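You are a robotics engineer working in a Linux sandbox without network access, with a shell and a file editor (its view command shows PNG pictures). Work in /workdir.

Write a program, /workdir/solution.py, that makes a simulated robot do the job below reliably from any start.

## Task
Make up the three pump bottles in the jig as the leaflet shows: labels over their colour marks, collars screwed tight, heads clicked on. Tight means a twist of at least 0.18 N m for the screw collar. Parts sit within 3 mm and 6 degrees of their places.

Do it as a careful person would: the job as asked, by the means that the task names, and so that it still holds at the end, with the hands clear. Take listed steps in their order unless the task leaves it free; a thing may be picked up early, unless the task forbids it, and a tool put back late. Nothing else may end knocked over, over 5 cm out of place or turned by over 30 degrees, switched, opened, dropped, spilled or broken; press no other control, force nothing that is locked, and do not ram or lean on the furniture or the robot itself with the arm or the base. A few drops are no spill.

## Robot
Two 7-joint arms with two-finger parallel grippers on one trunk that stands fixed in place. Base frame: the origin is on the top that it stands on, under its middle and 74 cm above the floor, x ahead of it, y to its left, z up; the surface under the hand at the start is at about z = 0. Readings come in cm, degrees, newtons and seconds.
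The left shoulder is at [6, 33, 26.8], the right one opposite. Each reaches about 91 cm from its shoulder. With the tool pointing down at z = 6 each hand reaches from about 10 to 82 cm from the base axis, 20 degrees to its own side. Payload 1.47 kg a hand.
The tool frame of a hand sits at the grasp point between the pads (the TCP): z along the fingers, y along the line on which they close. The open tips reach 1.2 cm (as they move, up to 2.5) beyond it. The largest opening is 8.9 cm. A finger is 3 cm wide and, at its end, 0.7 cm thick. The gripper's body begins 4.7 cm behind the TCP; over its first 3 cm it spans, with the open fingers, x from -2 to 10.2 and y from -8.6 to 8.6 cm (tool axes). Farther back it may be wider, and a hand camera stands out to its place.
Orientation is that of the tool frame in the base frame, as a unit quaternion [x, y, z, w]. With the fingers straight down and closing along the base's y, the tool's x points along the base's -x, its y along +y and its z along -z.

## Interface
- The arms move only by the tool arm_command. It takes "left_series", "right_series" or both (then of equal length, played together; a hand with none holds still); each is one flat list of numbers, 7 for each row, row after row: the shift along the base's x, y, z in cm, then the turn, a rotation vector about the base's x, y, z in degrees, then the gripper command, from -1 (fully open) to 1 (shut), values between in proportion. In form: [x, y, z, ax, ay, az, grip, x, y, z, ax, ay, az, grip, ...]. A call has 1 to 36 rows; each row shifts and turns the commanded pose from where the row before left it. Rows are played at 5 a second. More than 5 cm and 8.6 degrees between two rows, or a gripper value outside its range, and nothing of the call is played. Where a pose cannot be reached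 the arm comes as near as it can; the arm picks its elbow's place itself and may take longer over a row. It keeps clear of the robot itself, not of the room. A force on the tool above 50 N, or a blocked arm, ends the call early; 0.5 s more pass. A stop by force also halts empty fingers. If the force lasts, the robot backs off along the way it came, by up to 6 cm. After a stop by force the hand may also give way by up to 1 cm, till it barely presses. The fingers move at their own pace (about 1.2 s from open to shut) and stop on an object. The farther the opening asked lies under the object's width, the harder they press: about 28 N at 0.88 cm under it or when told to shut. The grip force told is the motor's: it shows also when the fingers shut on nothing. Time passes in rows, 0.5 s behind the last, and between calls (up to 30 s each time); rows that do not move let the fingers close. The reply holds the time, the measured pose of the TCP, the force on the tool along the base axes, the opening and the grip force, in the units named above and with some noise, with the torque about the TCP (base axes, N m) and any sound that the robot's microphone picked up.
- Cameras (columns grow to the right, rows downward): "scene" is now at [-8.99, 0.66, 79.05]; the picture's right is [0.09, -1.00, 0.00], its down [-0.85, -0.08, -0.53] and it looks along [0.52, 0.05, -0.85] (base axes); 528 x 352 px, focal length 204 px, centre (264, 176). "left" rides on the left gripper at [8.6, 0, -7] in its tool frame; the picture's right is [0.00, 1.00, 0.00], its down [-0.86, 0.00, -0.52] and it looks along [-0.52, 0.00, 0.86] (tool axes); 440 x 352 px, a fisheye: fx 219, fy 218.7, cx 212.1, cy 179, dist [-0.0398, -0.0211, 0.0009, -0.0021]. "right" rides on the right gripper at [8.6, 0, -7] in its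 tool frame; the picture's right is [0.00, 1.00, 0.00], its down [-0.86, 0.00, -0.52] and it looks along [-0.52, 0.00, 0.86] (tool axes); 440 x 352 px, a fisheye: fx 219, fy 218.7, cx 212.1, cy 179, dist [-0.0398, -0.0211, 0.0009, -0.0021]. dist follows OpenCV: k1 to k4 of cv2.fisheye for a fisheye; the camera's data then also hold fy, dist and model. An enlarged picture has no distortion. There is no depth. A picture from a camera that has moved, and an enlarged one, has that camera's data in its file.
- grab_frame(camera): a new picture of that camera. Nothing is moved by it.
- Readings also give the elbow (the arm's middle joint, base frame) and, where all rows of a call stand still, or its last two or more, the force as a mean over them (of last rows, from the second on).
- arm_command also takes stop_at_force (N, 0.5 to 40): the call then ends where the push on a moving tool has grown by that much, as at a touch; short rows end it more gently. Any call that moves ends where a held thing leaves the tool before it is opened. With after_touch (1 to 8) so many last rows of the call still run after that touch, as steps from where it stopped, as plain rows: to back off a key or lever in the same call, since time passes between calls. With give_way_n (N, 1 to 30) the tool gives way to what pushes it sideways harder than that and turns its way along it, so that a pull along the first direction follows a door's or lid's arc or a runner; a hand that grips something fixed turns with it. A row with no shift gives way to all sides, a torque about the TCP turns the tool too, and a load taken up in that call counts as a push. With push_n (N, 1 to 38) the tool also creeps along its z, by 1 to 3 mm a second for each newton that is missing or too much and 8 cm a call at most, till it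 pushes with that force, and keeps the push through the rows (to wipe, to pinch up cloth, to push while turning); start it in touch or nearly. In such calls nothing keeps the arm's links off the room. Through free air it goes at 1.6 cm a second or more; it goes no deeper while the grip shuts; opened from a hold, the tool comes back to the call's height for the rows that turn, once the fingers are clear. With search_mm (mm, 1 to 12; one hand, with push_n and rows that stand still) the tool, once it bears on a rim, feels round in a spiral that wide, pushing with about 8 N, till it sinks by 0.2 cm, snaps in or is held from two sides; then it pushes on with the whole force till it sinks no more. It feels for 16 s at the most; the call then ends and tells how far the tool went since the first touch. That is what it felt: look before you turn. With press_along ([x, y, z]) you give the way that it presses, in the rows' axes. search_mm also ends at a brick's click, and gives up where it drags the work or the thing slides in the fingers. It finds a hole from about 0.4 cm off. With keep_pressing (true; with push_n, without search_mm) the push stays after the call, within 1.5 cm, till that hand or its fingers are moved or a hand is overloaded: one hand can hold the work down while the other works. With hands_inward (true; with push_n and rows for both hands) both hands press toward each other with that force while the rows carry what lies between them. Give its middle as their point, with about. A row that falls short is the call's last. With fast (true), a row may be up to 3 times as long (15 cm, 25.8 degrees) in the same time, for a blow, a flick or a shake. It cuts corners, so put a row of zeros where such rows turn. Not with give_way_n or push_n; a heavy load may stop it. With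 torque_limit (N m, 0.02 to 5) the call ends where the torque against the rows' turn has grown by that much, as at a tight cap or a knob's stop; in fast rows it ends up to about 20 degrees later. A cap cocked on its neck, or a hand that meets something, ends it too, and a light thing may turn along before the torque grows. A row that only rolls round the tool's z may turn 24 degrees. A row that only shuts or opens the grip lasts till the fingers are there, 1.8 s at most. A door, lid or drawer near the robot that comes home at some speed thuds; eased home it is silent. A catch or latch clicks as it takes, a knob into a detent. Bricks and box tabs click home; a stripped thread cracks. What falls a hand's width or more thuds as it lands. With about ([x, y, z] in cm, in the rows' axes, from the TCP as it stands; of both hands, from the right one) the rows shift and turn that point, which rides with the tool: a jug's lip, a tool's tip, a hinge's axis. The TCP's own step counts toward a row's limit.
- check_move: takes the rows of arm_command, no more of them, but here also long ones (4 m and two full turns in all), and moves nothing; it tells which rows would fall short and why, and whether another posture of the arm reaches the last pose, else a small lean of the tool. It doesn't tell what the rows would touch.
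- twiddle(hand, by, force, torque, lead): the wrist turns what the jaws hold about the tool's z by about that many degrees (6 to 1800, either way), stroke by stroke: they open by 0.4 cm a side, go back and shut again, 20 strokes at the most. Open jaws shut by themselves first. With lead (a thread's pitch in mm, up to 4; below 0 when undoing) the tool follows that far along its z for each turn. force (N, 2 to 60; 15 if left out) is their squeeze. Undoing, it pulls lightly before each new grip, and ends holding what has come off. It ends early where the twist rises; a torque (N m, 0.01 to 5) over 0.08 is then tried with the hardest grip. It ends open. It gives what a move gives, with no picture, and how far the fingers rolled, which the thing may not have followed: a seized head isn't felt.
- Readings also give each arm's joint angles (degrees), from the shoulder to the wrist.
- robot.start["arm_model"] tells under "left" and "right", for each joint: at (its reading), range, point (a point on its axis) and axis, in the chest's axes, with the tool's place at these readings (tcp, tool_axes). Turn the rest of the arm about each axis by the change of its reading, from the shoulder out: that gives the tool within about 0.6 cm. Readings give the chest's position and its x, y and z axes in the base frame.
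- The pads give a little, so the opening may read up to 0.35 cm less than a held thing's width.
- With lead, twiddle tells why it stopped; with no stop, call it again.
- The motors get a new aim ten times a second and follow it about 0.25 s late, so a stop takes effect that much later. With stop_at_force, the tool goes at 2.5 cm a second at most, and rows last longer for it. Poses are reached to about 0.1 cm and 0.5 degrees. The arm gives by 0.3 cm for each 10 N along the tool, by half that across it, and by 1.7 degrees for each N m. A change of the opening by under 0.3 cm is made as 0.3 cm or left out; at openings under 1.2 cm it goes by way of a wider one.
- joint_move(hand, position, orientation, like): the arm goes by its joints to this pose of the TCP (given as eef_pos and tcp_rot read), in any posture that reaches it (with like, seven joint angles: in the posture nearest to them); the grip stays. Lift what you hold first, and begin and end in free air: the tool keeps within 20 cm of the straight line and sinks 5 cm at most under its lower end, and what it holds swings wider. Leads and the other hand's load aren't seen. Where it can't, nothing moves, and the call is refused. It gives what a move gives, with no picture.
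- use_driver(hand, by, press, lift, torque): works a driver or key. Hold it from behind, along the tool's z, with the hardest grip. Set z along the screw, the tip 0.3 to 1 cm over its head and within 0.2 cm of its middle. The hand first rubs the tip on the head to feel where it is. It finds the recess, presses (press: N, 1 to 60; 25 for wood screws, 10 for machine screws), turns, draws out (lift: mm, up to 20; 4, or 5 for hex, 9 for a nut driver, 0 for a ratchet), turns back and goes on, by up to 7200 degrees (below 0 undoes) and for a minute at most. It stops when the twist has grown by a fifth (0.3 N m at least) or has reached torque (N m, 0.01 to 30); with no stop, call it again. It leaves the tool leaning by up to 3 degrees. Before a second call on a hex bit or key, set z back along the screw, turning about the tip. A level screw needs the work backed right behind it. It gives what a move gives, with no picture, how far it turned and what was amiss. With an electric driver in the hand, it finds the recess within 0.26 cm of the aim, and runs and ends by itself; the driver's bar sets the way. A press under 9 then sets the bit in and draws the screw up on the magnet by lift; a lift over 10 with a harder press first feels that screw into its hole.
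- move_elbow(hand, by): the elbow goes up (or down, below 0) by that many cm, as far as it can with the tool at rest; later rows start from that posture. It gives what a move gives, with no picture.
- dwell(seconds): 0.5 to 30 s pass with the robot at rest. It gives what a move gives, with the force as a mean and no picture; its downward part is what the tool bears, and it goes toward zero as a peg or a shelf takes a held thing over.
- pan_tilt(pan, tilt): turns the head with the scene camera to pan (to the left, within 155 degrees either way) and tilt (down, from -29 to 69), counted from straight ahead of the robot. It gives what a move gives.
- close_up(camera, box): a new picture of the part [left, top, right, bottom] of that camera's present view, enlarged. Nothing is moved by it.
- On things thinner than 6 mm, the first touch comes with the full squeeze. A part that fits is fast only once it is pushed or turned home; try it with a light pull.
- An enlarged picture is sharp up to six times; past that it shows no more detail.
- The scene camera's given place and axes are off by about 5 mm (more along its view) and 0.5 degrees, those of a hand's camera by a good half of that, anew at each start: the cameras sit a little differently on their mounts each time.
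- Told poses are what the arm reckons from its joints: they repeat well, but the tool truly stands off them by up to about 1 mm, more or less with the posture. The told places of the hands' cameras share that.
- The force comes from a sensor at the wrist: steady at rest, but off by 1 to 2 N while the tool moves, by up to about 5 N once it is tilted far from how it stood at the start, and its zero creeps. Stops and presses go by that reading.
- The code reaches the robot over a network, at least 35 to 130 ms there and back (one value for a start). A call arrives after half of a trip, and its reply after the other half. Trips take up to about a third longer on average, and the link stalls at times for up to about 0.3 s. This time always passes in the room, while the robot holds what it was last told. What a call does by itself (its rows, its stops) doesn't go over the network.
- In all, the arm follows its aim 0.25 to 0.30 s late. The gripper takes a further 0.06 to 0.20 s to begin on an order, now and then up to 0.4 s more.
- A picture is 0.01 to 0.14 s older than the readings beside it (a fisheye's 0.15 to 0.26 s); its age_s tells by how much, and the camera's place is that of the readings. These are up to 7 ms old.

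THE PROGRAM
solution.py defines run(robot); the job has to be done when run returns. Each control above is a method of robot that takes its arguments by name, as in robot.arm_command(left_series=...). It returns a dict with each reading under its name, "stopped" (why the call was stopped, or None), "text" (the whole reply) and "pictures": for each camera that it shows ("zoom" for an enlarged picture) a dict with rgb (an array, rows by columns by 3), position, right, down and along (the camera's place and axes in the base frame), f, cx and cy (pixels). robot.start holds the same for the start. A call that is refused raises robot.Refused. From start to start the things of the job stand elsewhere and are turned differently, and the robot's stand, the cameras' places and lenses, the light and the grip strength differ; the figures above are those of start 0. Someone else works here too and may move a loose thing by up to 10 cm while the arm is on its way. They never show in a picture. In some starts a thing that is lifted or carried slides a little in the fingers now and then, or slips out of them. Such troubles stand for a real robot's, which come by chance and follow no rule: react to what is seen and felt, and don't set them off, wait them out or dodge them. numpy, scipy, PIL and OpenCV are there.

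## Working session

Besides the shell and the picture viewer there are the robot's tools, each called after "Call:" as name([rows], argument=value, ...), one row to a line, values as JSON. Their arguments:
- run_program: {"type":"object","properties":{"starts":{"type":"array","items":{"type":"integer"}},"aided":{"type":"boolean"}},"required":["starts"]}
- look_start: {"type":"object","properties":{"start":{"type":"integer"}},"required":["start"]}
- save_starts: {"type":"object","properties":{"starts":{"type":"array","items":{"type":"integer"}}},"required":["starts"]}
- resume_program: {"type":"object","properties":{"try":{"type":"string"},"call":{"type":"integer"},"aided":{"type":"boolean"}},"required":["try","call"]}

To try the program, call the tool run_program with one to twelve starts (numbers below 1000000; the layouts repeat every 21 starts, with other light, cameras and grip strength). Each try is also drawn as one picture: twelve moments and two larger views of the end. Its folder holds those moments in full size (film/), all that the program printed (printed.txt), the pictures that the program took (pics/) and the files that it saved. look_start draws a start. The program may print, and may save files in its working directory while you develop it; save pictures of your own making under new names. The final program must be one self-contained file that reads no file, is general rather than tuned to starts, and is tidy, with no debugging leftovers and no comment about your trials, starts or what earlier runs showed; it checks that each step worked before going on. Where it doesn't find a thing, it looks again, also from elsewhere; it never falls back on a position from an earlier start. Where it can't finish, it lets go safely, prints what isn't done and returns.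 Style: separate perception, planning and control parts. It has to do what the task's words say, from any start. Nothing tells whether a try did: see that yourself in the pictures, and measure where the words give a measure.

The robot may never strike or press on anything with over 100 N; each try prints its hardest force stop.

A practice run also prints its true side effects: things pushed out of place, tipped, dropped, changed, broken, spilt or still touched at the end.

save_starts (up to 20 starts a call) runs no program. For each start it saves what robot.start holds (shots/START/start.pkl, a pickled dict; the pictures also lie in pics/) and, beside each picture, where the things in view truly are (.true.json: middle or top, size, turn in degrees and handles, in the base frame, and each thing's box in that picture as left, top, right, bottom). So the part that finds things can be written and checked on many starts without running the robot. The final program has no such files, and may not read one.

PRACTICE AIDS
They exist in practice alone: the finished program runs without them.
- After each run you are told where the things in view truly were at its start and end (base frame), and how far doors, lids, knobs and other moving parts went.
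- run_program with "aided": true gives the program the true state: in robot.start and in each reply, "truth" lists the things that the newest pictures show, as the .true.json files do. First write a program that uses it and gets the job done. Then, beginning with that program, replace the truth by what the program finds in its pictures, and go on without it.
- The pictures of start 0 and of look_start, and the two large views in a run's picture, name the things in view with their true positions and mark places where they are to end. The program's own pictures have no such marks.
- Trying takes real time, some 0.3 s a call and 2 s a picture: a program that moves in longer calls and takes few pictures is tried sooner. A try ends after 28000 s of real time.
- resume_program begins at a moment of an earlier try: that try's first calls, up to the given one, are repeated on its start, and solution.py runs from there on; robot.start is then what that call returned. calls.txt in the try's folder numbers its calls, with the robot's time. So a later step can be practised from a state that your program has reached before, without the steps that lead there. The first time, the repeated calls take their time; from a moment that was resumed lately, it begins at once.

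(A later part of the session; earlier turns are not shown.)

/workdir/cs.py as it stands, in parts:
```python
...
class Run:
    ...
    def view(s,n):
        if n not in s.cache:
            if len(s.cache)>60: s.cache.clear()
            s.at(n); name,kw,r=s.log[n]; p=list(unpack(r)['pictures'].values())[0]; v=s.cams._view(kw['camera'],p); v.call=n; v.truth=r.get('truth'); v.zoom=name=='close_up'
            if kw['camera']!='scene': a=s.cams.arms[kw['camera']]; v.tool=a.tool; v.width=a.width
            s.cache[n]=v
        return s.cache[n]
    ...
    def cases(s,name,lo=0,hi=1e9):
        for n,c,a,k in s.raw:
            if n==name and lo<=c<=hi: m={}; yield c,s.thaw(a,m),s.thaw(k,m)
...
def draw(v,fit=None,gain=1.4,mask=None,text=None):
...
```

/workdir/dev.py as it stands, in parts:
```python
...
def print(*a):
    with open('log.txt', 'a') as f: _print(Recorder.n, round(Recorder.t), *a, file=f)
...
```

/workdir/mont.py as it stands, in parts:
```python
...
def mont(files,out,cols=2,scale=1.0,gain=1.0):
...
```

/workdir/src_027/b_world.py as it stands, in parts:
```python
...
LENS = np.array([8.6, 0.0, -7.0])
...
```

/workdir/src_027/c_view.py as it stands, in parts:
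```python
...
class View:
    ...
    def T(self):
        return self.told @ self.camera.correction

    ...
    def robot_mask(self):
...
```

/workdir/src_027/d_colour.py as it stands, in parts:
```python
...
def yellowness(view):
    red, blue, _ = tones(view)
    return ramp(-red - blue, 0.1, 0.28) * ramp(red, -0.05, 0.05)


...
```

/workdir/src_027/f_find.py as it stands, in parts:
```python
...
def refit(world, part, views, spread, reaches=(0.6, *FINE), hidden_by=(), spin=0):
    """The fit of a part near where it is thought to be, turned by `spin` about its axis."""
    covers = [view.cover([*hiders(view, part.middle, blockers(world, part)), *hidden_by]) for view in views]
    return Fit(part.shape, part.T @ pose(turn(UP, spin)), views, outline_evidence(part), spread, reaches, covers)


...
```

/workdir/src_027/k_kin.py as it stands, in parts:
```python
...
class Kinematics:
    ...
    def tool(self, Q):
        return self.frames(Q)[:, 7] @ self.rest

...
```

Call:
run_program(starts=[82,83,84,85,86,87,88,89,90,91,92,93])

```text
start 82: the program ran to its end; ended at 1663 s after 1038 calls; force stops 0; side effects: none; picture: runs/027_start82/film.png
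truly, at the start (base frame, cm): pink refill bottle middle [25.3, 15.0, 6.3], turned -64.0 degrees; pump insert middle [46.0, 27.5, 7.7], turned -90.0 degrees; green refill bottle middle [60.1, 23.2, 2.2], turned 122.0 degrees; pump insert middle [46.0, 21.5, 7.7], turned -90.0 degrees; blue refill bottle middle [45.2, -38.0, 6.3], turned -87.0 degrees; pump insert middle [46.0, 15.5, 7.7], turned -90.0 degrees; screw collar middle [25.4, 6.1, 1.8], turned 40.0 degrees; pump head middle [31.5, -39.7, 2.2], turned -67.0 degrees; screw collar middle [42.5, -32.5, 1.8], turned -88.0 degrees; pump head middle [47.5, -25.4, 2.2], turned -177.0 degrees; screw collar middle [48.1, -12.2, 1.8], turned 56.0 degrees; pump head middle [15.7, -5.1, 1.3], turned 131.0 degrees; bottle jig middle [39.0, -5.5, 3.1], turned -90.0 degrees; pump bottle leaflet middle [63.8, -6.3, 13.3], turned -90.0 degrees; pump kit board middle [37.0, -5.5, 5.2], turned -90.0 degrees
truly, at the end (base frame, cm): pink refill bottle middle [39.0, 3.0, 7.7], turned -90.0 degrees; pump insert middle [39.0, 3.0, 10.5], turned -125.0 degrees; green refill bottle middle [39.0, -5.5, 7.7], turned -90.0 degrees; pump insert middle [39.0, -5.5, 10.5], turned -118.0 degrees; blue refill bottle middle [39.0, -14.0, 7.7], turned -90.0 degrees; pump insert middle [39.0, -14.0, 10.5], turned -120.0 degrees; screw collar middle [39.0, -5.5, 12.7], turned 180.0 degrees; pump head middle [37.9, -5.5, 16.7], turned -90.0 degrees; screw collar middle [39.0, 3.0, 12.7], turned 114.0 degrees; pump head middle [38.0, 3.0, 16.7], turned -90.0 degrees; screw collar middle [39.0, -14.0, 12.7], turned -151.0 degrees; pump head middle [37.9, -14.0, 16.8], turned -90.0 degrees

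start 83: the program ran to its end; ended at 1496 s after 949 calls; force stops 0; side effects: none; picture: runs/027_start83/film.png
truly, at the start (base frame, cm): pink refill bottle middle [15.1, 5.7, 2.2], turned -65.0 degrees; pump insert middle [46.0, 37.5, 7.7], turned -90.0 degrees; green refill bottle middle [24.2, 32.8, 6.3], turned 47.0 degrees; pump insert middle [46.0, 31.5, 7.7], turned -90.0 degrees; blue refill bottle middle [49.8, 8.0, 6.3], turned 140.0 degrees; pump insert middle [46.0, 25.5, 7.7], turned -90.0 degrees; screw collar middle [48.3, -23.3, 1.8], turned 175.0 degrees; pump head middle [29.4, 8.7, 2.2], turned -147.0 degrees; screw collar middle [48.3, -13.2, 1.8], turned -85.0 degrees; pump head middle [43.5, -17.3, 2.2], turned -168.0 degrees; screw collar middle [49.3, -28.0, 1.8], turned 3.0 degrees; pump head middle [30.6, -29.7, 2.2], turned -161.0 degrees; bottle jig middle [39.0, 4.5, 3.1], turned -90.0 degrees; pump kit board middle [37.0, 4.5, 5.2], turned -90.0 degrees; pump bottle leaflet middle [64.7, 5.7, 13.3], turned -89.0 degrees
truly, at the end (base frame, cm): pink refill bottle middle [39.0, 13.0, 7.7], turned -90.0 degrees; pump insert middle [39.0, 13.0, 10.5], turned -128.0 degrees; green refill bottle middle [39.0, 4.5, 7.7], turned -90.0 degrees; pump insert middle [39.0, 4.5, 10.5], turned -129.0 degrees; blue refill bottle middle [39.0, -4.0, 7.7], turned -90.0 degrees; pump insert middle [39.1, -3.9, 10.5], turned -124.0 degrees; screw collar middle [39.0, 4.5, 12.7], turned 4.0 degrees; pump head middle [37.9, 13.0, 16.7], turned -91.0 degrees; screw collar middle [39.0, -4.0, 12.7], turned 88.0 degrees; pump head middle [38.0, -3.9, 16.8], turned -92.0 degrees; screw collar middle [39.0, 13.0, 12.7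], turned -114.0 degrees; pump head middle [37.9, 4.5, 16.7], turned -92.0 degrees; bottle jig middle [39.0, 4.5, 3.1], turned -90.0 degrees; pump kit board middle [37.0, 4.5, 5.2], turned -90.0 degrees

start 84: the program ran to its end; ended at 1518 s after 956 calls; force stops 0; side effects: none; picture: runs/027_start84/film.png
truly, at the start (base frame, cm): pink refill bottle middle [30.7, 2.8, 6.3], turned 91.0 degrees; pump insert middle [46.0, 37.5, 7.7], turned -90.0 degrees; green refill bottle middle [39.2, 36.2, 6.3], turned 52.0 degrees; pump insert middle [46.0, 31.5, 7.7], turned -90.0 degrees; blue refill bottle middle [42.9, -20.0, 6.3], turned 77.0 degrees; pump insert middle [46.0, 25.5, 7.7], turned -90.0 degrees; screw collar middle [35.3, -15.2, 1.8], turned 165.0 degrees; pump head middle [25.7, 11.5, 2.2], turned 42.0 degrees; screw collar middle [25.4, -13.8, 1.8], turned -81.0 degrees; pump head middle [22.2, -1.6, 2.2], turned -37.0 degrees; screw collar middle [43.7, -33.1, 1.6], turned 171.0 degrees; pump head middle [34.2, -31.1, 2.2], turned -35.0 degrees; bottle jig middle [39.0, 4.5, 3.1], turned -90.0 degrees; pump bottle leaflet middle [63.6, 5.2, 13.3], turned -90.0 degrees; pump kit board middle [37.0, 4.5, 5.2], turned -90.0 degrees
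truly, at the end (base frame, cm): pink refill bottle middle [39.0, 13.0, 7.7], turned -90.0 degrees; pump insert middle [39.0, 13.0, 10.5], turned -117.0 degrees; green refill bottle middle [39.0, 4.5, 7.7], turned -91.0 degrees; pump insert middle [39.1, 4.5, 10.5], turned -136.0 degrees; blue refill bottle middle [39.0, -4.0, 7.7], turned -90.0 degrees; pump insert middle [39.0, -4.0, 10.5], turned -119.0 degrees; screw collar middle [39.0, 4.5, 12.7], turned -14.0 degrees; pump head middle [37.9, -4.0, 16.7], turned -92.0 degrees; screw collar middle [39.0, 13.0, 12.7], turned 136.0 degrees; pump head middle [38.0, 4.5, 16.7], turned -91.0 degrees; screw collar middle [39.0, -4.0, 12.7], turned 141.0 degrees; pump head middle [38.0, 13.0, 16.7], turned -90.0 degrees; bottle jig middle [39.0, 4.5, 3.1], turned -90.0 degrees; pump kit board middle [37.0, 4.5, 5.2], turned -90.0 degrees; pump bottle leaflet middle [63.6, 5.2, 13.3], turned -90.0 degrees

start 85: the program ran to its end; ended at 1386 s after 845 calls; force stops 0; side effects: none; picture: runs/027_start85/film.png
truly, at the start (base frame, cm): pink refill bottle middle [26.8, 7.2, 6.3], turned -46.0 degrees; pump insert middle [46.0, 17.5, 7.7], turned -90.0 degrees; green refill bottle middle [24.8, -2.3, 6.3], turned 141.0 degrees; pump insert middle [46.0, 11.5, 7.7], turned -90.0 degrees; blue refill bottle middle [42.6, -35.5, 6.3], turned 158.0 degrees; pump insert middle [46.0, 5.5, 7.7], turned -90.0 degrees; screw collar middle [21.5, -37.3, 1.6], turned 151.0 degrees; pump head middle [20.7, -54.0, 1.3], turned -154.0 degrees; screw collar middle [46.2, -49.2, 1.8], turned -42.0 degrees; pump head middle [32.8, -39.0, 2.2], turned 117.0 degrees; screw collar middle [36.1,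 -53.6, 1.4], turned 162.0 degrees; pump head middle [49.5, -29.9, 2.2], turned 70.0 degrees; pump bottle leaflet middle [64.6, -12.7, 13.3], turned -90.0 degrees; bottle jig middle [39.0, -15.5, 3.1], turned -90.0 degrees; pump kit board middle [37.0, -15.5, 5.2], turned -90.0 degrees
truly, at the end (base frame, cm): pink refill bottle middle [39.0, -7.0, 7.7], turned -90.0 degrees; pump insert middle [39.0, -7.0, 10.5], turned -123.0 degrees; green refill bottle middle [39.0, -15.5, 7.7], turned -90.0 degrees; pump insert middle [39.0, -15.5, 10.5], turned -122.0 degrees; blue refill bottle middle [39.0, -24.0, 7.7], turned -90.0 degrees; pump insert middle [39.0, -24.0, 10.5], turned -101.0 degrees; screw collar middle [39.0, -15.5, 12.7], turned -41.0 degrees; pump head middle [37.9, -15.4, 16.7], turned -91.0 degrees; screw collar middle [39.0, -7.0, 12.7], turned -176.0 degrees; pump head middle [38.0, -24.0, 16.7], turned -90.0 degrees; screw collar middle [39.0, -24.0, 12.7], turned -3.0 degrees; pump head middle [38.0, -7.0, 16.7], turned -90.0 degrees; bottle jig middle [39.0, -15.5, 3.1], turned -90.0 degrees; pump kit board middle [37.0, -15.5, 5.2], turned -90.0 degrees

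start 86: the program ran to its end; ended at 1422 s after 887 calls; force stops 0; side effects: none; picture: runs/027_start86/film.png
truly, at the start (base frame, cm): pink refill bottle middle [26.7, 29.5, 2.8], turned 3.0 degrees; pump insert middle [46.0, 17.5, 7.7], turned -90.0 degrees; green refill bottle middle [37.9, 6.9, 6.3], turned 75.0 degrees; pump insert middle [46.0, 11.5, 7.7], turned -90.0 degrees; blue refill bottle middle [49.3, -46.7, 6.3], turned 162.0 degrees; pump insert middle [46.0, 5.5, 7.7], turned -90.0 degrees; screw collar middle [49.5, -15.7, 1.8], turned -145.0 degrees; pump head middle [25.4, -16.2, 2.2], turned 129.0 degrees; screw collar middle [38.0, -38.1, 1.8], turned 165.0 degrees; pump head middle [48.4, -25.9, 2.2], turned -49.0 degrees; screw collar middle [24.7, -40.6, 1.8], turned -175.0 degrees; pump head middle [25.8, -50.7, 2.2], turned 43.0 degrees; bottle jig middle [39.0, -15.5, 3.1], turned -90.0 degrees; pump kit board middle [37.0, -15.5, 5.2], turned -90.0 degrees; pump bottle leaflet middle [64.0, -15.5, 13.3], turned -90.0 degrees
truly, at the end (base frame, cm): pink refill bottle middle [39.0, -7.0, 7.7], turned -90.0 degrees; pump insert middle [39.0, -7.0, 10.5], turned -126.0 degrees; green refill bottle middle [39.0, -15.5, 7.7], turned -90.0 degrees; pump insert middle [39.0, -15.5, 10.5], turned -86.0 degrees; blue refill bottle middle [39.0, -24.0, 7.7], turned -90.0 degrees; pump insert middle [39.0, -24.0, 10.5], turned -116.0 degrees; screw collar middle [39.0, -7.0, 12.7], turned 40.0 degrees; pump head middle [37.9, -15.4, 16.9], turned -92.0 degrees; screw collar middle [39.0, -24.0, 12.7], turned 3.0 degrees; pump head middle [38.0, -24.0, 16.8], turned -90.0 degrees; screw collar middle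 [39.0, -15.5, 12.7], turned 10.0 degrees; pump head middle [38.0, -6.9, 16.7], turned -91.0 degrees; bottle jig middle [39.0, -15.5, 3.1], turned -90.0 degrees; pump kit board middle [37.0, -15.5, 5.2], turned -90.0 degrees

start 87: the program ran to its end; ended at 1451 s after 921 calls; force stops 0; side effects: none; picture: runs/027_start87/film.png
truly, at the start (base frame, cm): pink refill bottle middle [21.4, 21.5, 6.3], turned -141.0 degrees; pump insert middle [41.0, 32.5, 7.7], turned -90.0 degrees; green refill bottle middle [24.0, 45.4, 2.8], turned -178.0 degrees; pump insert middle [41.0, 26.5, 7.7], turned -90.0 degrees; blue refill bottle middle [25.3, 1.1, 6.3], turned -65.0 degrees; pump insert middle [41.0, 20.5, 7.7], turned -90.0 degrees; screw collar middle [41.5, -31.7, 1.8], turned 143.0 degrees; pump head middle [17.2, 7.6, 2.2], turned -46.0 degrees; screw collar middle [44.4, 0.0, 1.8], turned 52.0 degrees; pump head middle [21.7, -7.3, 2.2], turned 141.0 degrees; screw collar middle [33.4, -38.3, 1.5], turned 96.0 degrees; pump head middle [32.2, -29.7, 2.2], turned -154.0 degrees; bottle jig middle [34.0, -0.5, 3.1], turned -90.0 degrees; pump bottle leaflet middle [59.0, -2.9, 13.3], turned -88.0 degrees; pump kit board middle [32.0, -0.5, 5.2], turned -90.0 degrees
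truly, at the end (base frame, cm): pink refill bottle middle [34.0, 8.0, 7.7], turned -90.0 degrees; pump insert middle [34.0, 8.0, 10.5], turned -136.0 degrees; green refill bottle middle [34.0, -0.5, 7.7], turned -90.0 degrees; pump insert middle [34.0, -0.5, 10.5], turned -134.0 degrees; blue refill bottle middle [34.0, -9.0, 7.7], turned -90.0 degrees; pump insert middle [34.0, -9.0, 10.5], turned -134.0 degrees; screw collar middle [34.0, -9.0, 12.7], turned 15.0 degrees; pump head middle [32.9, -0.5, 16.7], turned -92.0 degrees; screw collar middle [34.0, 8.0, 12.7], turned -151.0 degrees; pump head middle [33.0, -8.9, 16.7], turned -92.0 degrees; screw collar middle [34.0, -0.5, 12.7], turned -1.0 degrees; pump head middle [33.0, 8.0, 16.7], turned -91.0 degrees; bottle jig middle [34.0, -0.5, 3.1], turned -90.0 degrees

start 88: the program ran to its end; ended at 1992 s after 1230 calls; force stops 0; side effects: none; picture: runs/027_start88/film.png
truly, at the start (base frame, cm): pink refill bottle middle [34.0, 12.3, 6.3], turned -150.0 degrees; pump insert middle [46.0, 27.5, 7.7], turned -90.0 degrees; green refill bottle middle [49.6, 39.0, 2.2], turned -20.0 degrees; pump insert middle [46.0, 21.5, 7.7], turned -90.0 degrees; blue refill bottle middle [45.5, -37.8, 6.3], turned 79.0 degrees; pump insert middle [46.0, 15.5, 7.7], turned -90.0 degrees; screw collar middle [35.8, -43.5, 1.5], turned -79.0 degrees; pump head middle [15.7, -4.9, 1.3], turned 47.0 degrees; screw collar middle [26.4, -14.5, 1.8], turned 55.0 degrees; pump head middle [24.4, -36.4, 2.2], turned -10.0 degrees; screw collar middle [52.9, -30.4, 1.5], turned -73.0 degrees; pump head middle [37.9, -31.3, 2.2], turned -139.0 degrees; bottle jig middle [39.0, -5.5, 3.1],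 turned -90.0 degrees; pump kit board middle [37.0, -5.5, 5.2], turned -90.0 degrees; pump bottle leaflet middle [64.2, -5.2, 13.3], turned -91.0 degrees
truly, at the end (base frame, cm): pink refill bottle middle [39.0, 3.0, 7.7], turned -90.0 degrees; pump insert middle [39.0, 3.1, 10.5], turned -128.0 degrees; green refill bottle middle [39.0, -5.5, 7.7], turned -90.0 degrees; pump insert middle [39.0, -5.5, 10.5], turned -122.0 degrees; blue refill bottle middle [39.0, -14.0, 7.7], turned -90.0 degrees; pump insert middle [39.0, -14.0, 10.5], turned -123.0 degrees; screw collar middle [39.0, 3.0, 12.7], turned 177.0 degrees; pump head middle [37.9, -14.0, 16.8], turned -90.0 degrees; screw collar middle [39.0, -14.0, 12.7], turned -135.0 degrees; pump head middle [37.9, 3.0, 16.8], turned -90.0 degrees; screw collar middle [39.0, -5.5, 12.7], turned 121.0 degrees; pump head middle [37.9, -5.5, 16.8], turned -91.0 degrees

start 89: the program ran to its end; ended at 1541 s after 999 calls; force stops 0; side effects: none; picture: runs/027_start89/film.png
truly, at the start (base frame, cm): pink refill bottle middle [22.0, -9.7, 6.3], turned -7.0 degrees; pump insert middle [41.0, 12.5, 7.7], turned -90.0 degrees; green refill bottle middle [43.7, 24.1, 2.2], turned 24.0 degrees; pump insert middle [41.0, 6.5, 7.7], turned -90.0 degrees; blue refill bottle middle [45.0, -39.5, 6.3], turned -50.0 degrees; pump insert middle [41.0, 0.5, 7.7], turned -90.0 degrees; screw collar middle [43.3, -18.3, 1.8], turned 172.0 degrees; pump head middle [46.1, -24.6, 2.2], turned 166.0 degrees; screw collar middle [38.5, -39.5, 1.8], turned -10.0 degrees; pump head middle [39.0, -52.0, 2.2], turned 7.0 degrees; screw collar middle [16.0, -41.5, 1.5], turned -143.0 degrees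; pump head middle [18.6, -56.1, 2.2], turned 55.0 degrees; bottle jig middle [34.0, -20.5, 3.1], turned -90.0 degrees; pump kit board middle [32.0, -20.5, 5.2], turned -90.0 degrees; pump bottle leaflet middle [59.5, -21.5, 13.3], turned -89.0 degrees
truly, at the end (base frame, cm): pink refill bottle middle [34.0, -12.0, 7.7], turned -90.0 degrees; pump insert middle [34.0, -12.0, 10.5], turned -121.0 degrees; green refill bottle middle [34.0, -20.5, 7.7], turned -90.0 degrees; pump insert middle [34.0, -20.5, 10.5], turned -117.0 degrees; blue refill bottle middle [34.0, -29.0, 7.7], turned -90.0 degrees; pump insert middle [34.0, -29.0, 10.5], turned -139.0 degrees; screw collar middle [34.0, -12.0, 12.7], turned 96.0 degrees; pump head middle [33.0, -12.0, 16.8], turned -90.0 degrees; screw collar middle [34.0, -20.5, 12.7], turned -169.0 degrees; pump head middle [33.0, -20.5, 16.8], turned -91.0 degrees; screw collar middle [34.0, -29.0, 12.7], turned 76.0 degrees; pump head middle [33.0, -29.0, 16.7], turned -92.0 degrees; bottle jig middle [34.0, -20.5, 3.1], turned -90.0 degrees; pump kit board middle [32.0, -20.5, 5.2], turned -90.0 degrees; pump bottle leaflet middle [59.5, -21.5, 13.3], turned -89.0 degrees

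start 90: the program ran to its end; ended at 1476 s after 957 calls; force stops 0; side effects: none; picture: runs/027_start90/film.png
truly, at the start (base frame, cm): pink refill bottle middle [29.5, 16.7, 6.3], turned -113.0 degrees; pump insert middle [46.0, 37.5, 7.7], turned -90.0 degrees; green refill bottle middle [41.1, 36.3, 6.3], turned 88.0 degrees; pump insert middle [46.0, 31.5, 7.7], turned -90.0 degrees; blue refill bottle middle [36.8, -13.8, 6.3], turned 87.0 degrees; pump insert middle [46.0, 25.5, 7.7], turned -90.0 degrees; screw collar middle [49.6, -28.4, 1.8], turned -170.0 degrees; pump head middle [31.0, -29.1, 2.2], turned -31.0 degrees; screw collar middle [28.5, 0.2, 1.8], turned -6.0 degrees; pump head middle [40.3, -34.7, 1.3], turned -85.0 degrees; screw collar middle [48.4, -33.8, 1.4], turned -124.0 degrees; pump head middle [20.2, 0.9, 1.3], turned -146.0 degrees; bottle jig middle [39.0, 4.5, 3.1], turned -90.0 degrees; pump kit board middle [37.0, 4.5, 5.2], turned -90.0 degrees; pump bottle leaflet middle [64.3, -0.9, 13.3], turned -92.0 degrees
truly, at the end (base frame, cm): pink refill bottle middle [39.0, 13.0, 7.7], turned -90.0 degrees; pump insert middle [39.0, 13.0, 10.5], turned -125.0 degrees; green refill bottle middle [39.0, 4.5, 7.7], turned -90.0 degrees; pump insert middle [39.0, 4.5, 10.5], turned -110.0 degrees; blue refill bottle middle [39.0, -4.0, 7.7], turned -90.0 degrees; pump insert middle [39.0, -4.0, 10.5], turned -66.0 degrees; screw collar middle [39.0, -4.0, 12.7], turned 72.0 degrees; pump head middle [38.0, -4.0, 16.7], turned -89.0 degrees; screw collar middle [39.0, 13.0, 12.7], turned -169.0 degrees; pump head middle [38.0, 4.5, 16.7], turned -91.0 degrees; screw collar middle [39.0, 4.5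, 12.7], turned 111.0 degrees; pump head middle [38.0, 13.0, 16.7], turned -93.0 degrees; bottle jig middle [39.0, 4.5, 3.1], turned -90.0 degrees; pump kit board middle [37.0, 4.5, 5.2], turned -90.0 degrees

start 91: the program ran to its end; ended at 1535 s after 960 calls; force stops 0; side effects: none; picture: runs/027_start91/film.png
truly, at the start (base frame, cm): pink refill bottle middle [29.9, -6.8, 6.3], turned -121.0 degrees; pump insert middle [46.0, 17.5, 7.7], turned -90.0 degrees; green refill bottle middle [36.4, 19.3, 6.3], turned 151.0 degrees; pump insert middle [46.0, 11.5, 7.7], turned -90.0 degrees; blue refill bottle middle [44.0, -41.3, 6.3], turned 21.0 degrees; pump insert middle [46.0, 5.5, 7.7], turned -90.0 degrees; screw collar middle [42.1, -47.6, 1.8], turned -2.0 degrees; pump head middle [35.6, -43.1, 2.2], turned -58.0 degrees; screw collar middle [34.3, -53.6, 1.4], turned 168.0 degrees; pump head middle [30.2, -16.2, 2.2], turned -30.0 degrees; screw collar middle [49.0, -22.8, 1.8], turned 149.0 degrees; pump head middle [26.6, -41.4, 2.2], turned 43.0 degrees; bottle jig middle [39.0, -15.5, 3.1], turned -90.0 degrees; pump kit board middle [37.0, -15.5, 5.2], turned -90.0 degrees; pump bottle leaflet middle [64.1, -14.6, 13.3], turned -92.0 degrees
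truly, at the end (base frame, cm): pink refill bottle middle [39.0, -7.0, 7.7], turned -90.0 degrees; pump insert middle [39.0, -7.0, 10.5], turned -124.0 degrees; green refill bottle middle [39.0, -15.5, 7.7], turned -90.0 degrees; pump insert middle [39.0, -15.5, 10.5], turned -116.0 degrees; blue refill bottle middle [39.0, -24.0, 7.7], turned -90.0 degrees; pump insert middle [39.1, -24.0, 10.5], turned -115.0 degrees; screw collar middle [39.0, -24.0, 12.7], turned -165.0 degrees; pump head middle [38.0, -15.5, 16.7], turned -91.0 degrees; screw collar middle [39.0, -15.5, 12.7], turned 14.0 degrees; pump head middle [38.0, -6.9, 16.7], turned -91.0 degrees; screw collar middle [39.0, -7.0, 12.7], turned -26.0 degrees; pump head middle [38.0, -24.0, 16.7], turned -91.0 degrees; bottle jig middle [39.0, -15.5, 3.1], turned -90.0 degrees; pump kit board middle [37.0, -15.5, 5.2], turned -90.0 degrees

start 92: the program ran to its end; ended at 1409 s after 885 calls; force stops 0; side effects: none; picture: runs/027_start92/film.png
truly, at the start (base frame, cm): pink refill bottle middle [27.2, -0.7, 6.3], turned 20.0 degrees; pump insert middle [46.0, 17.5, 7.7], turned -90.0 degrees; green refill bottle middle [28.5, -11.2, 6.3], turned 83.0 degrees; pump insert middle [46.0, 11.5, 7.7], turned -90.0 degrees; blue refill bottle middle [47.8, -19.3, 6.3], turned -149.0 degrees; pump insert middle [46.0, 5.5, 7.7], turned -90.0 degrees; screw collar middle [47.4, -45.1, 1.8], turned 53.0 degrees; pump head middle [44.8, -37.9, 2.2], turned -124.0 degrees; screw collar middle [23.2, -41.0, 1.8], turned 59.0 degrees; pump head middle [41.1, -53.9, 1.3], turned -95.0 degrees; screw collar middle [29.8, -43.7, 1.8], turned -55.0 degrees; pump head middle [15.4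, -27.1, 1.3], turned 95.0 degrees; bottle jig middle [39.0, -15.5, 3.1], turned -90.0 degrees; pump kit board middle [37.0, -15.5, 5.2], turned -90.0 degrees; pump bottle leaflet middle [64.1, -12.8, 13.3], turned -91.0 degrees
truly, at the end (base frame, cm): pink refill bottle middle [39.0, -7.0, 7.7], turned -91.0 degrees; pump insert middle [39.0, -7.0, 10.5], turned -116.0 degrees; green refill bottle middle [39.0, -15.5, 7.7], turned -91.0 degrees; pump insert middle [39.0, -15.5, 10.5], turned -119.0 degrees; blue refill bottle middle [39.0, -24.0, 7.7], turned -90.0 degrees; pump insert middle [39.0, -24.0, 10.5], turned -110.0 degrees; screw collar middle [39.0, -7.0, 12.7], turned -86.0 degrees; pump head middle [37.9, -15.5, 16.9], turned -91.0 degrees; screw collar middle [39.0, -24.0, 12.7], turned -147.0 degrees; pump head middle [38.0, -24.0, 16.7], turned -92.0 degrees; screw collar middle [39.0, -15.5, 12.7], turned 164.0 degrees; pump head middle [38.0, -7.0, 16.8], turned -91.0 degrees; bottle jig middle [39.0, -15.5, 3.1], turned -90.0 degrees; pump kit board middle [37.0, -15.5, 5.2], turned -90.0 degrees

start 93: the program ran to its end; ended at 1335 s after 839 calls; force stops 0; side effects: none; picture: runs/027_start93/film.png
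truly, at the start (base frame, cm): pink refill bottle middle [38.8, 21.7, 6.3], turned 89.0 degrees; pump insert middle [46.0, 27.5, 7.7], turned -90.0 degrees; green refill bottle middle [37.6, 14.0, 6.3], turned 86.0 degrees; pump insert middle [46.0, 21.5, 7.7], turned -90.0 degrees; blue refill bottle middle [39.3, -30.6, 6.3], turned 67.0 degrees; pump insert middle [46.0, 15.5, 7.7], turned -90.0 degrees; screw collar middle [26.5, -41.1, 1.8], turned 90.0 degrees; pump head middle [24.4, -15.9, 2.2], turned 67.0 degrees; screw collar middle [41.1, -41.9, 1.8], turned -151.0 degrees; pump head middle [47.4, -36.5, 2.2], turned -4.0 degrees; screw collar middle [30.5, -18.8, 1.8], turned -30.0 degrees; pump head middle [27.7, -33.0, 2.2], turned 105.0 degrees; bottle jig middle [39.0, -5.5, 3.1], turned -90.0 degrees; pump kit board middle [37.0, -5.5, 5.2], turned -90.0 degrees; pump bottle leaflet middle [64.6, -4.4, 13.3], turned -90.0 degrees
truly, at the end (base frame, cm): pink refill bottle middle [39.0, 3.0, 7.7], turned -90.0 degrees; pump insert middle [38.9, 3.0, 10.5], turned -125.0 degrees; green refill bottle middle [39.0, -5.5, 7.7], turned -90.0 degrees; pump insert middle [39.0, -5.5, 10.5], turned -116.0 degrees; blue refill bottle middle [39.0, -14.0, 7.7], turned -91.0 degrees; pump insert middle [39.0, -14.0, 10.5], turned -118.0 degrees; screw collar middle [39.0, -5.5, 12.7], turned -75.0 degrees; pump head middle [37.9, -14.0, 16.9], turned -90.0 degrees; screw collar middle [39.0, -14.0, 12.7], turned 83.0 degrees; pump head middle [37.9, 3.0, 16.7], turned -90.0 degrees; screw collar middle [39.0, 3.0, 12.7], turned 154.0 degrees; pump head middle [37.9, -5.5, 16.7], turned -90.0 degrees
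```

```bash
cd /workdir && cp -r src src_027 && for r in runs/027_*; do echo "== $r"; grep -E "DROP|Setback|Giving|Not done|All three|does not sit|REFUSED|other posture|Traceback|in hand|thud|end real" $r/log.txt | cut -c1-150; done; cat runs/027_start88/printed.txt; ls runs/027_start88
```

```text
== runs/027_start82
121 184 in hand green bottle [ 0.   -0.05 -0.41] 0.5587493802281122
242 360 in hand blue bottle [-0.02  0.   -0.48] 0.027399522350461142
405 577 Setback: the collar is not where it was.
673 1167 Setback: the collar is not to be seen in its place.
679 1171 Setback: the collar is not to be seen in its place.
735 1268 Setback: the collar is not to be seen in its place.
1038 1663 All three bottles are made up.
1038 1663 end real 1975 cpu 104
== runs/027_start83
148 224 in hand pink bottle [-0.01  0.05 -0.14] 1.7287625305194032
152 229 in hand pink bottle [-0.    0.03  0.27] 2.4350586556816882
949 1496 All three bottles are made up.
949 1496 end real 1879 cpu 77
== runs/027_start84
119 170 in hand green bottle [-0.01  0.02 -2.01] 0.12046078862938142
577 1034 Setback: the head is not where it was.
726 1222 in hand head [ 0.    0.02 -0.24] 1.4970658553867913
956 1518 All three bottles are made up.
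956 1518 end real 1857 cpu 80
== runs/027_start85
363 504 Setback: the left arm finds no free way.
511 890 in hand collar [ 0.   -0.02 -0.1 ] 3.0948954489961262
584 1048 in hand head [ 0.08  0.01 -0.27] 0.4540320506477127
691 1198 in hand head [ 0.   -0.05 -0.22] 0.08180302672083824
845 1386 All three bottles are made up.
845 1386 end real 1679 cpu 101
== runs/027_start86
428 601 in hand collar [ 0.03 -0.11 -0.1 ] 2.363517087539181
887 1422 All three bottles are made up.
887 1422 end real 1719 cpu 67
== runs/027_start87
217 315 in hand pink bottle [ 0.01  0.01 -0.14] 0.15542702258624455
605 969 in hand collar [-0.02 -0.05 -0.11] 3.1622179305364764
921 1451 All three bottles are made up.
921 1451 end real 1813 cpu 72
== runs/027_start88
160 252    ## arm_command None thud
162 253 Setback: the green bottle has left the fingers.
667 1115 in hand collar [-0.05  0.03 -0.1 ] 3.5728362692881026
745 1295 in hand head [-0.19  0.09 -0.35] 6.128730698025056
749 1302 in hand head [-0.09  0.02  0.61] 5.290433864911018
918 1560 Setback: the left hand was stopped in row 9 (left hand): the held thing left the tool; the commanded pose is now the measured one.
948 1596    REFUSED joint_move it found no way there; nothing moved
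949 1596    REFUSED joint_move it found no way there; nothing moved
1230 1992 All three bottles are made up.
1230 1992 end real 2307 cpu 108
== runs/027_start89
126 186 in hand green bottle [-0.   -0.09 -0.2 ] 0.7458760599935048
626 995 Setback: the collar is not where it was.
999 1541 All three bottles are made up.
999 1541 end real 1806 cpu 99
== runs/027_start90
105 147 Setback: the green bottle is no longer where it was.
206 278 in hand green bottle [ 0.01 -0.01 -0.49] 0.04730319066237295
457 607 in hand collar [-0.02  0.12 -0.21] 1.1440106583858027
630 976 in hand collar [-0.04 -0.01  0.04] 3.3275209407507984
957 1476 All three bottles are made up.
957 1476 end real 1873 cpu 89
== runs/027_start91
120 181 in hand green bottle [-0.01 -0.   -0.65] 0.01953689988181233
367 521 Setback: the collar is not where it was.
576 944 in hand collar [ 0.01 -0.02 -0.08] 2.5041304468500374
717 1216    ## joint_move stopped (right hand): the held thing left the tool; the commanded pose is now the measured one thud
717 1216 Setback: the right arm was stopped on its way: stopped (right hand): the held thing left the tool; the commanded pose is now the measured one
836 1373 in hand head [-0.04 -0.01 -0.21] 0.08338088197323104
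960 1535 All three bottles are made up.
960 1535 end real 1918 cpu 74
== runs/027_start92
885 1409 All three bottles are made up.
885 1409 end real 1703 cpu 84
== runs/027_start93
447 671 in hand collar [-0.01 -0.07  0.42] 0.32504620784808036
501 818 in hand collar [-0.04  0.    0.52] 0.11506951893080537
839 1334 All three bottles are made up.
839 1334 end real 1671 cpu 66
calls.txt
cases.pkl
film
film.png
log.pkl
log.txt
pics
printed.txt
solution.py
```

View /workdir/runs/027_start88/film.png

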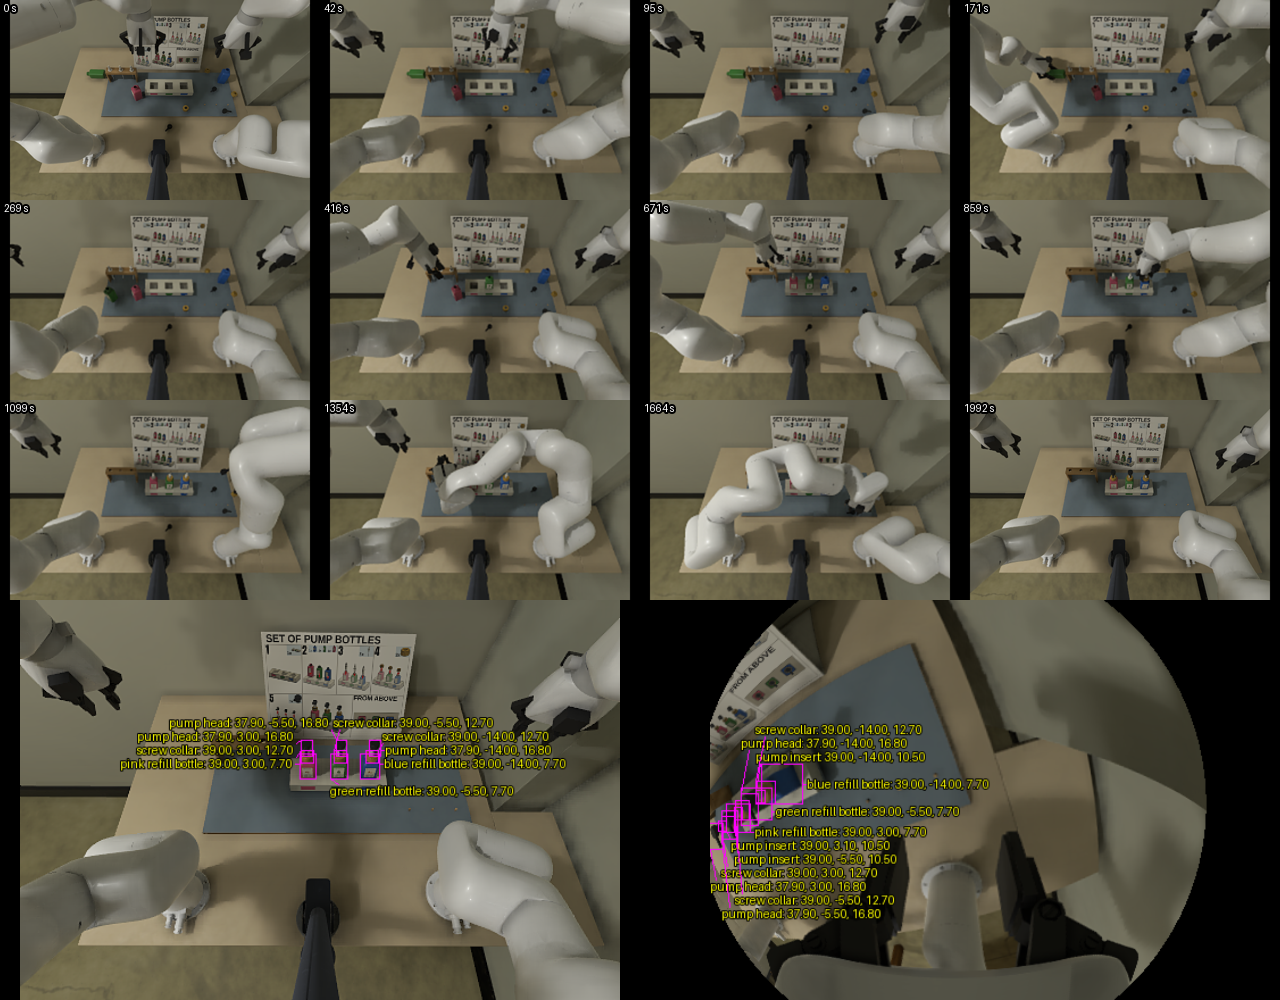

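```bash
cd /workdir && awk '$1>=640 && $1<=800' runs/027_start82/log.txt | cut -c1-190; echo; grep -h retighten runs/027_*/log.txt | cut -c1-40,150-260 | head -50; grep -h "retighten" runs/027_start82/log.txt | head -2
```

```text
643 1117 set down 0.08731894696629361
653 1128 locate head (0.63, array([0.63, 0.63]), array([45.79, 24.48, 11.57]), 180)
653 1128 plan head [45.79 24.48 12.82] 180 left cost 10.6 w 2.6 pitch 103 mount
659 1149 confirm head 0.67 [-0.02 -0.01  0.01] 0.2 [45.77 24.48 12.84]
664 1156 grip head 2.6 2.56
673 1167 aim collar 0.21 [-0.03  0.02 -0.  ] [ 38.95 -14.    11.8 ]
673 1167 Setback: the collar is not to be seen in its place.
679 1171 aim collar 0.21 [-0.03  0.01 -0.  ] [ 38.95 -14.    11.8 ]
679 1171 Setback: the collar is not to be seen in its place.
689 1191 set down 0.02205585611288896
704 1214 inspect collar 2 0.85 [0.   0.03 0.02] 0.4 -24.1
713 1228 locate head (0.55, array([0.49, 0.61]), array([45.76, 24.42, 11.58]), 180)
713 1228 plan head [45.76 24.42 12.83] 180 left cost 10.6 w 2.6 pitch 103 mount
721 1251 confirm head 0.67 [ 0.   -0.05  0.02] 0.2 [45.76 24.37 12.84]
726 1257 grip head 2.6 2.56
735 1268 aim collar 0.22 [-0.04 -0.02 -0.  ] [ 38.94 -14.01  11.81]
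735 1268 Setback: the collar is not to be seen in its place.
741 1272 aim collar 0.25 [-0.03 -0.01 -0.  ] [ 38.95 -14.    11.81]
748 1280 fit head [-0.01 -0.07] 3 0.3 [ 1.  -0.8  1.6]
750 1283 fit head [-0.01 -0.02] 8 -0.06 [ 1.1 -0.7  2.1]
761 1300 confirm head 0.76 [-0.   -0.01 -0.  ] 0.2 [ 38.95 -14.    15.94]
765 1306 head touch 0.12805557965680237
766 1307   press [0.07 0.02 0.14] [-0.4 -0.2  4.8]
767 1308   press [0.06 0.02 0.08] [-1.3 -0.7 10.5]
768 1311    ## arm_command None snap
768 1311   press [ 0.01  0.04 -0.35] [-1.5 -0.2  8.9]
769 1313 pressed 0.1 1
777 1322 locate head (0.77, array([0.76, 0.77]), array([ 47.63, -26.46,   2.08]), 0)
777 1322 plan head [ 47.63 -26.46   0.83] 0 right cost 0.6 w 2.6 pitch 0 mount
782 1331 confirm head 0.76 [ 0.   -0.01 -0.  ] 0.1 [ 47.63 -26.46   0.83]
787 1337 grip head 2.6 2.56
795 1346 aim collar 0.69 [ 0.04 -0.04  0.  ] [39.02  2.94 11.8 ]

981 1599 retighten 13.5 stopped in row 10.01]
1000 1620 retighten 2.4 stopped in row 5.01]
1019 1641 retighten 2.6 stopped in row 5.01]
897 1433 retighten 2.6 stopped in row 5 06]
912 1454 retighten 13.6 stopped in row 1 0.02]
928 1472 retighten 2.7 stopped in row 5 07]
873 1420 retighten 5.7 stopped in row 7 12]
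892 1441 retighten 2.1 stopped in row 5 1]
911 1462 retighten 3.7 stopped in row 6 1]
757 1280 retighten 2.9 stopped in row 5 0.01]
776 1302 retighten 3.2 stopped in row 6 01]
796 1324 retighten 4.3 stopped in row 6 01]
824 1346 retighten 3.3 stopped in row 6 1]
843 1368 retighten 8.3 stopped in row 11.01]
862 1390 retighten 3.1 stopped in row 5 .01]
872 1396 retighten 3.3 stopped in row 6 01]
887 1413 retighten 3.7 stopped in row 6 .0]
902 1431 retighten 3.4 stopped in row 5 1]
1178 1927 retighten 3.1 stopped in row 5.05]
1193 1945 retighten 5.9 stopped in row 80.03]
1210 1967 retighten 11.0 stopped in row  0.02]
942 1469 retighten 1.9 stopped in row 4 .01]
957 1487 retighten 8.0 stopped in row 110.01]
975 1510 retighten 14.0 stopped in row 1.0]
901 1413 retighten 5.2 stopped in row 8 03]
916 1430 retighten 2.7 stopped in row 5 .01]
936 1452 retighten 2.9 stopped in row 5 .01]
900 1459 retighten 8.0 stopped in row 10-0.02]
919 1481 retighten 5.0 stopped in row 7 0.02]
937 1503 retighten 3.2 stopped in row 6 0.01]
835 1352 retighten 2.3 stopped in row 5 .11]
850 1369 retighten 2.5 stopped in row 5 .03]
865 1386 retighten 2.9 stopped in row 6 .02]
788 1274 retighten 10.3 stopped in row 1.02]
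803 1291 retighten 3.0 stopped in row 5 ]
820 1312 retighten 8.7 stopped in row 11.14]
981 1599 retighten 13.5 stopped in row 16 (left hand): the torque grew by the amount asked; the commanded pose is now the measured one [0.05, -0.07, 0.01]
1000 1620 retighten 2.4 stopped in row 5 (left hand): the torque grew by the amount asked; the commanded pose is now the measured one [0.04, -0.08, 0.01]
```

```bash
cd /workdir && python3 - <<'E'
from cs import *
R=Run('027_start82'); ims=[]
for n in (673,741,795):
    for c,a,k in R.cases('refit',n,n):
        fit=refit(*a,**k); print(c,fit.score,fit.count); ims.append(draw(a[2][0],fit,text=str(c)))
        ims.append(cv2.cvtColor((yellowness(a[2][0])*255).astype(np.uint8),cv2.COLOR_GRAY2BGR))
mont(ims[::2]+ims[1::2],'v/a.png',3)
E
grep -h " aim " runs/027_*/log.txt runs/024_*/log.txt | awk '{k=$4; s=$5; if(k=="pink"||k=="green"||k=="blue"){k="bottle"; s=$6}; print k,s}' | sort | awk '{a[$1]=a[$1]" "$2} END{for(k in a)print k,substr(a[k],1,120)}'
```

```text
673 0.20573618128445872 28
741 0.24875701007755266 24
795 0.6900021088456704 72
insert  0.46 0.55 0.58 0.61 0.63 0.64 0.66 0.66 0.67 0.68 0.69 0.69 0.7 0.71 0.71 0.73 0.73 0.73 0.73 0.75 0.75 0.76 0.76 0.76 
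jig  0.6 0.63 0.65 0.65 0.65 0.66 0.68 0.7 0.7 0.7 0.73 0.74 0.75 0.76 0.76 0.76 0.76 0.77 0.77 0.77 0.77 0.78 0.79 0.79 0.8
bottle  0.41 0.44 0.45 0.47 0.47 0.48 0.48 0.49 0.5 0.5 0.5 0.5 0.51 0.51 0.51 0.51 0.52 0.52 0.53 0.53 0.53 0.54 0.54 0.54 0.5
collar  0.21 0.21 0.22 0.25 0.43 0.48 0.49 0.5 0.62 0.63 0.63 0.64 0.64 0.64 0.64 0.64 0.65 0.66 0.66 0.66 0.66 0.67 0.67 0.67 
```

View /workdir/v/a.png

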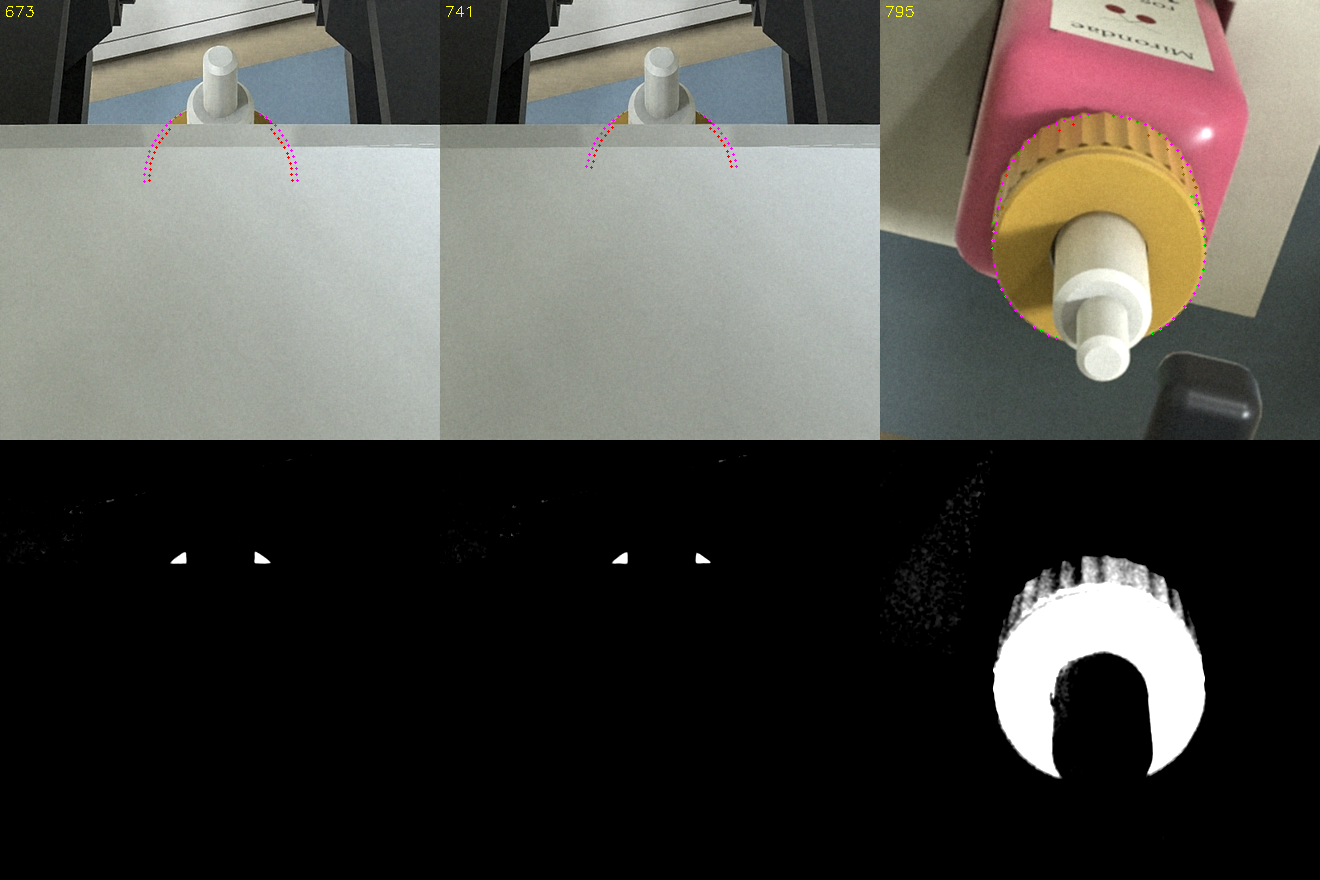

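```bash
cd /workdir && python3 - <<'E'
from cs import *
R=Run('027_start82'); v=R.view(673); print(v.size)
s=v.size[0]/440
for row in (124,146):
    d=np.array([*((np.array([220,row])*s-v.centre)/v.focal),1.]); d=v.tool[:3,:3].T@v.T[:3,:3]@d
    print(row,d/np.linalg.norm(d),[ (z,round(LENS[0]+d[0]/d[2]*(z-LENS[2]),2)) for z in (-4.5,-4.7,-5,-5.5)])
ims=[]
whole=[n for n,(name,kw,r) in enumerate(R.log) if name=='grab_frame' and kw['camera']!='scene']
for n in (whole[1],whole[6],673):
    v=R.view(n); ims.append(cv2.resize(draw(v,mask=v.robot_mask(),gain=1.8),(660,528) if n!=673 else (528,528)))
cv2.imwrite('v/a.png',np.hstack(ims))
E
```

```text
[440 440]
124 [-0.9   0.01  0.43] [(-4.5, np.float64(3.29)), (-4.7, np.float64(3.72)), (-5, np.float64(4.36)), (-5.5, np.float64(5.42))]
146 [-0.91  0.01  0.41] [(-4.5, np.float64(3.0)), (-4.7, np.float64(3.45)), (-5, np.float64(4.12)), (-5.5, np.float64(5.24))]
```

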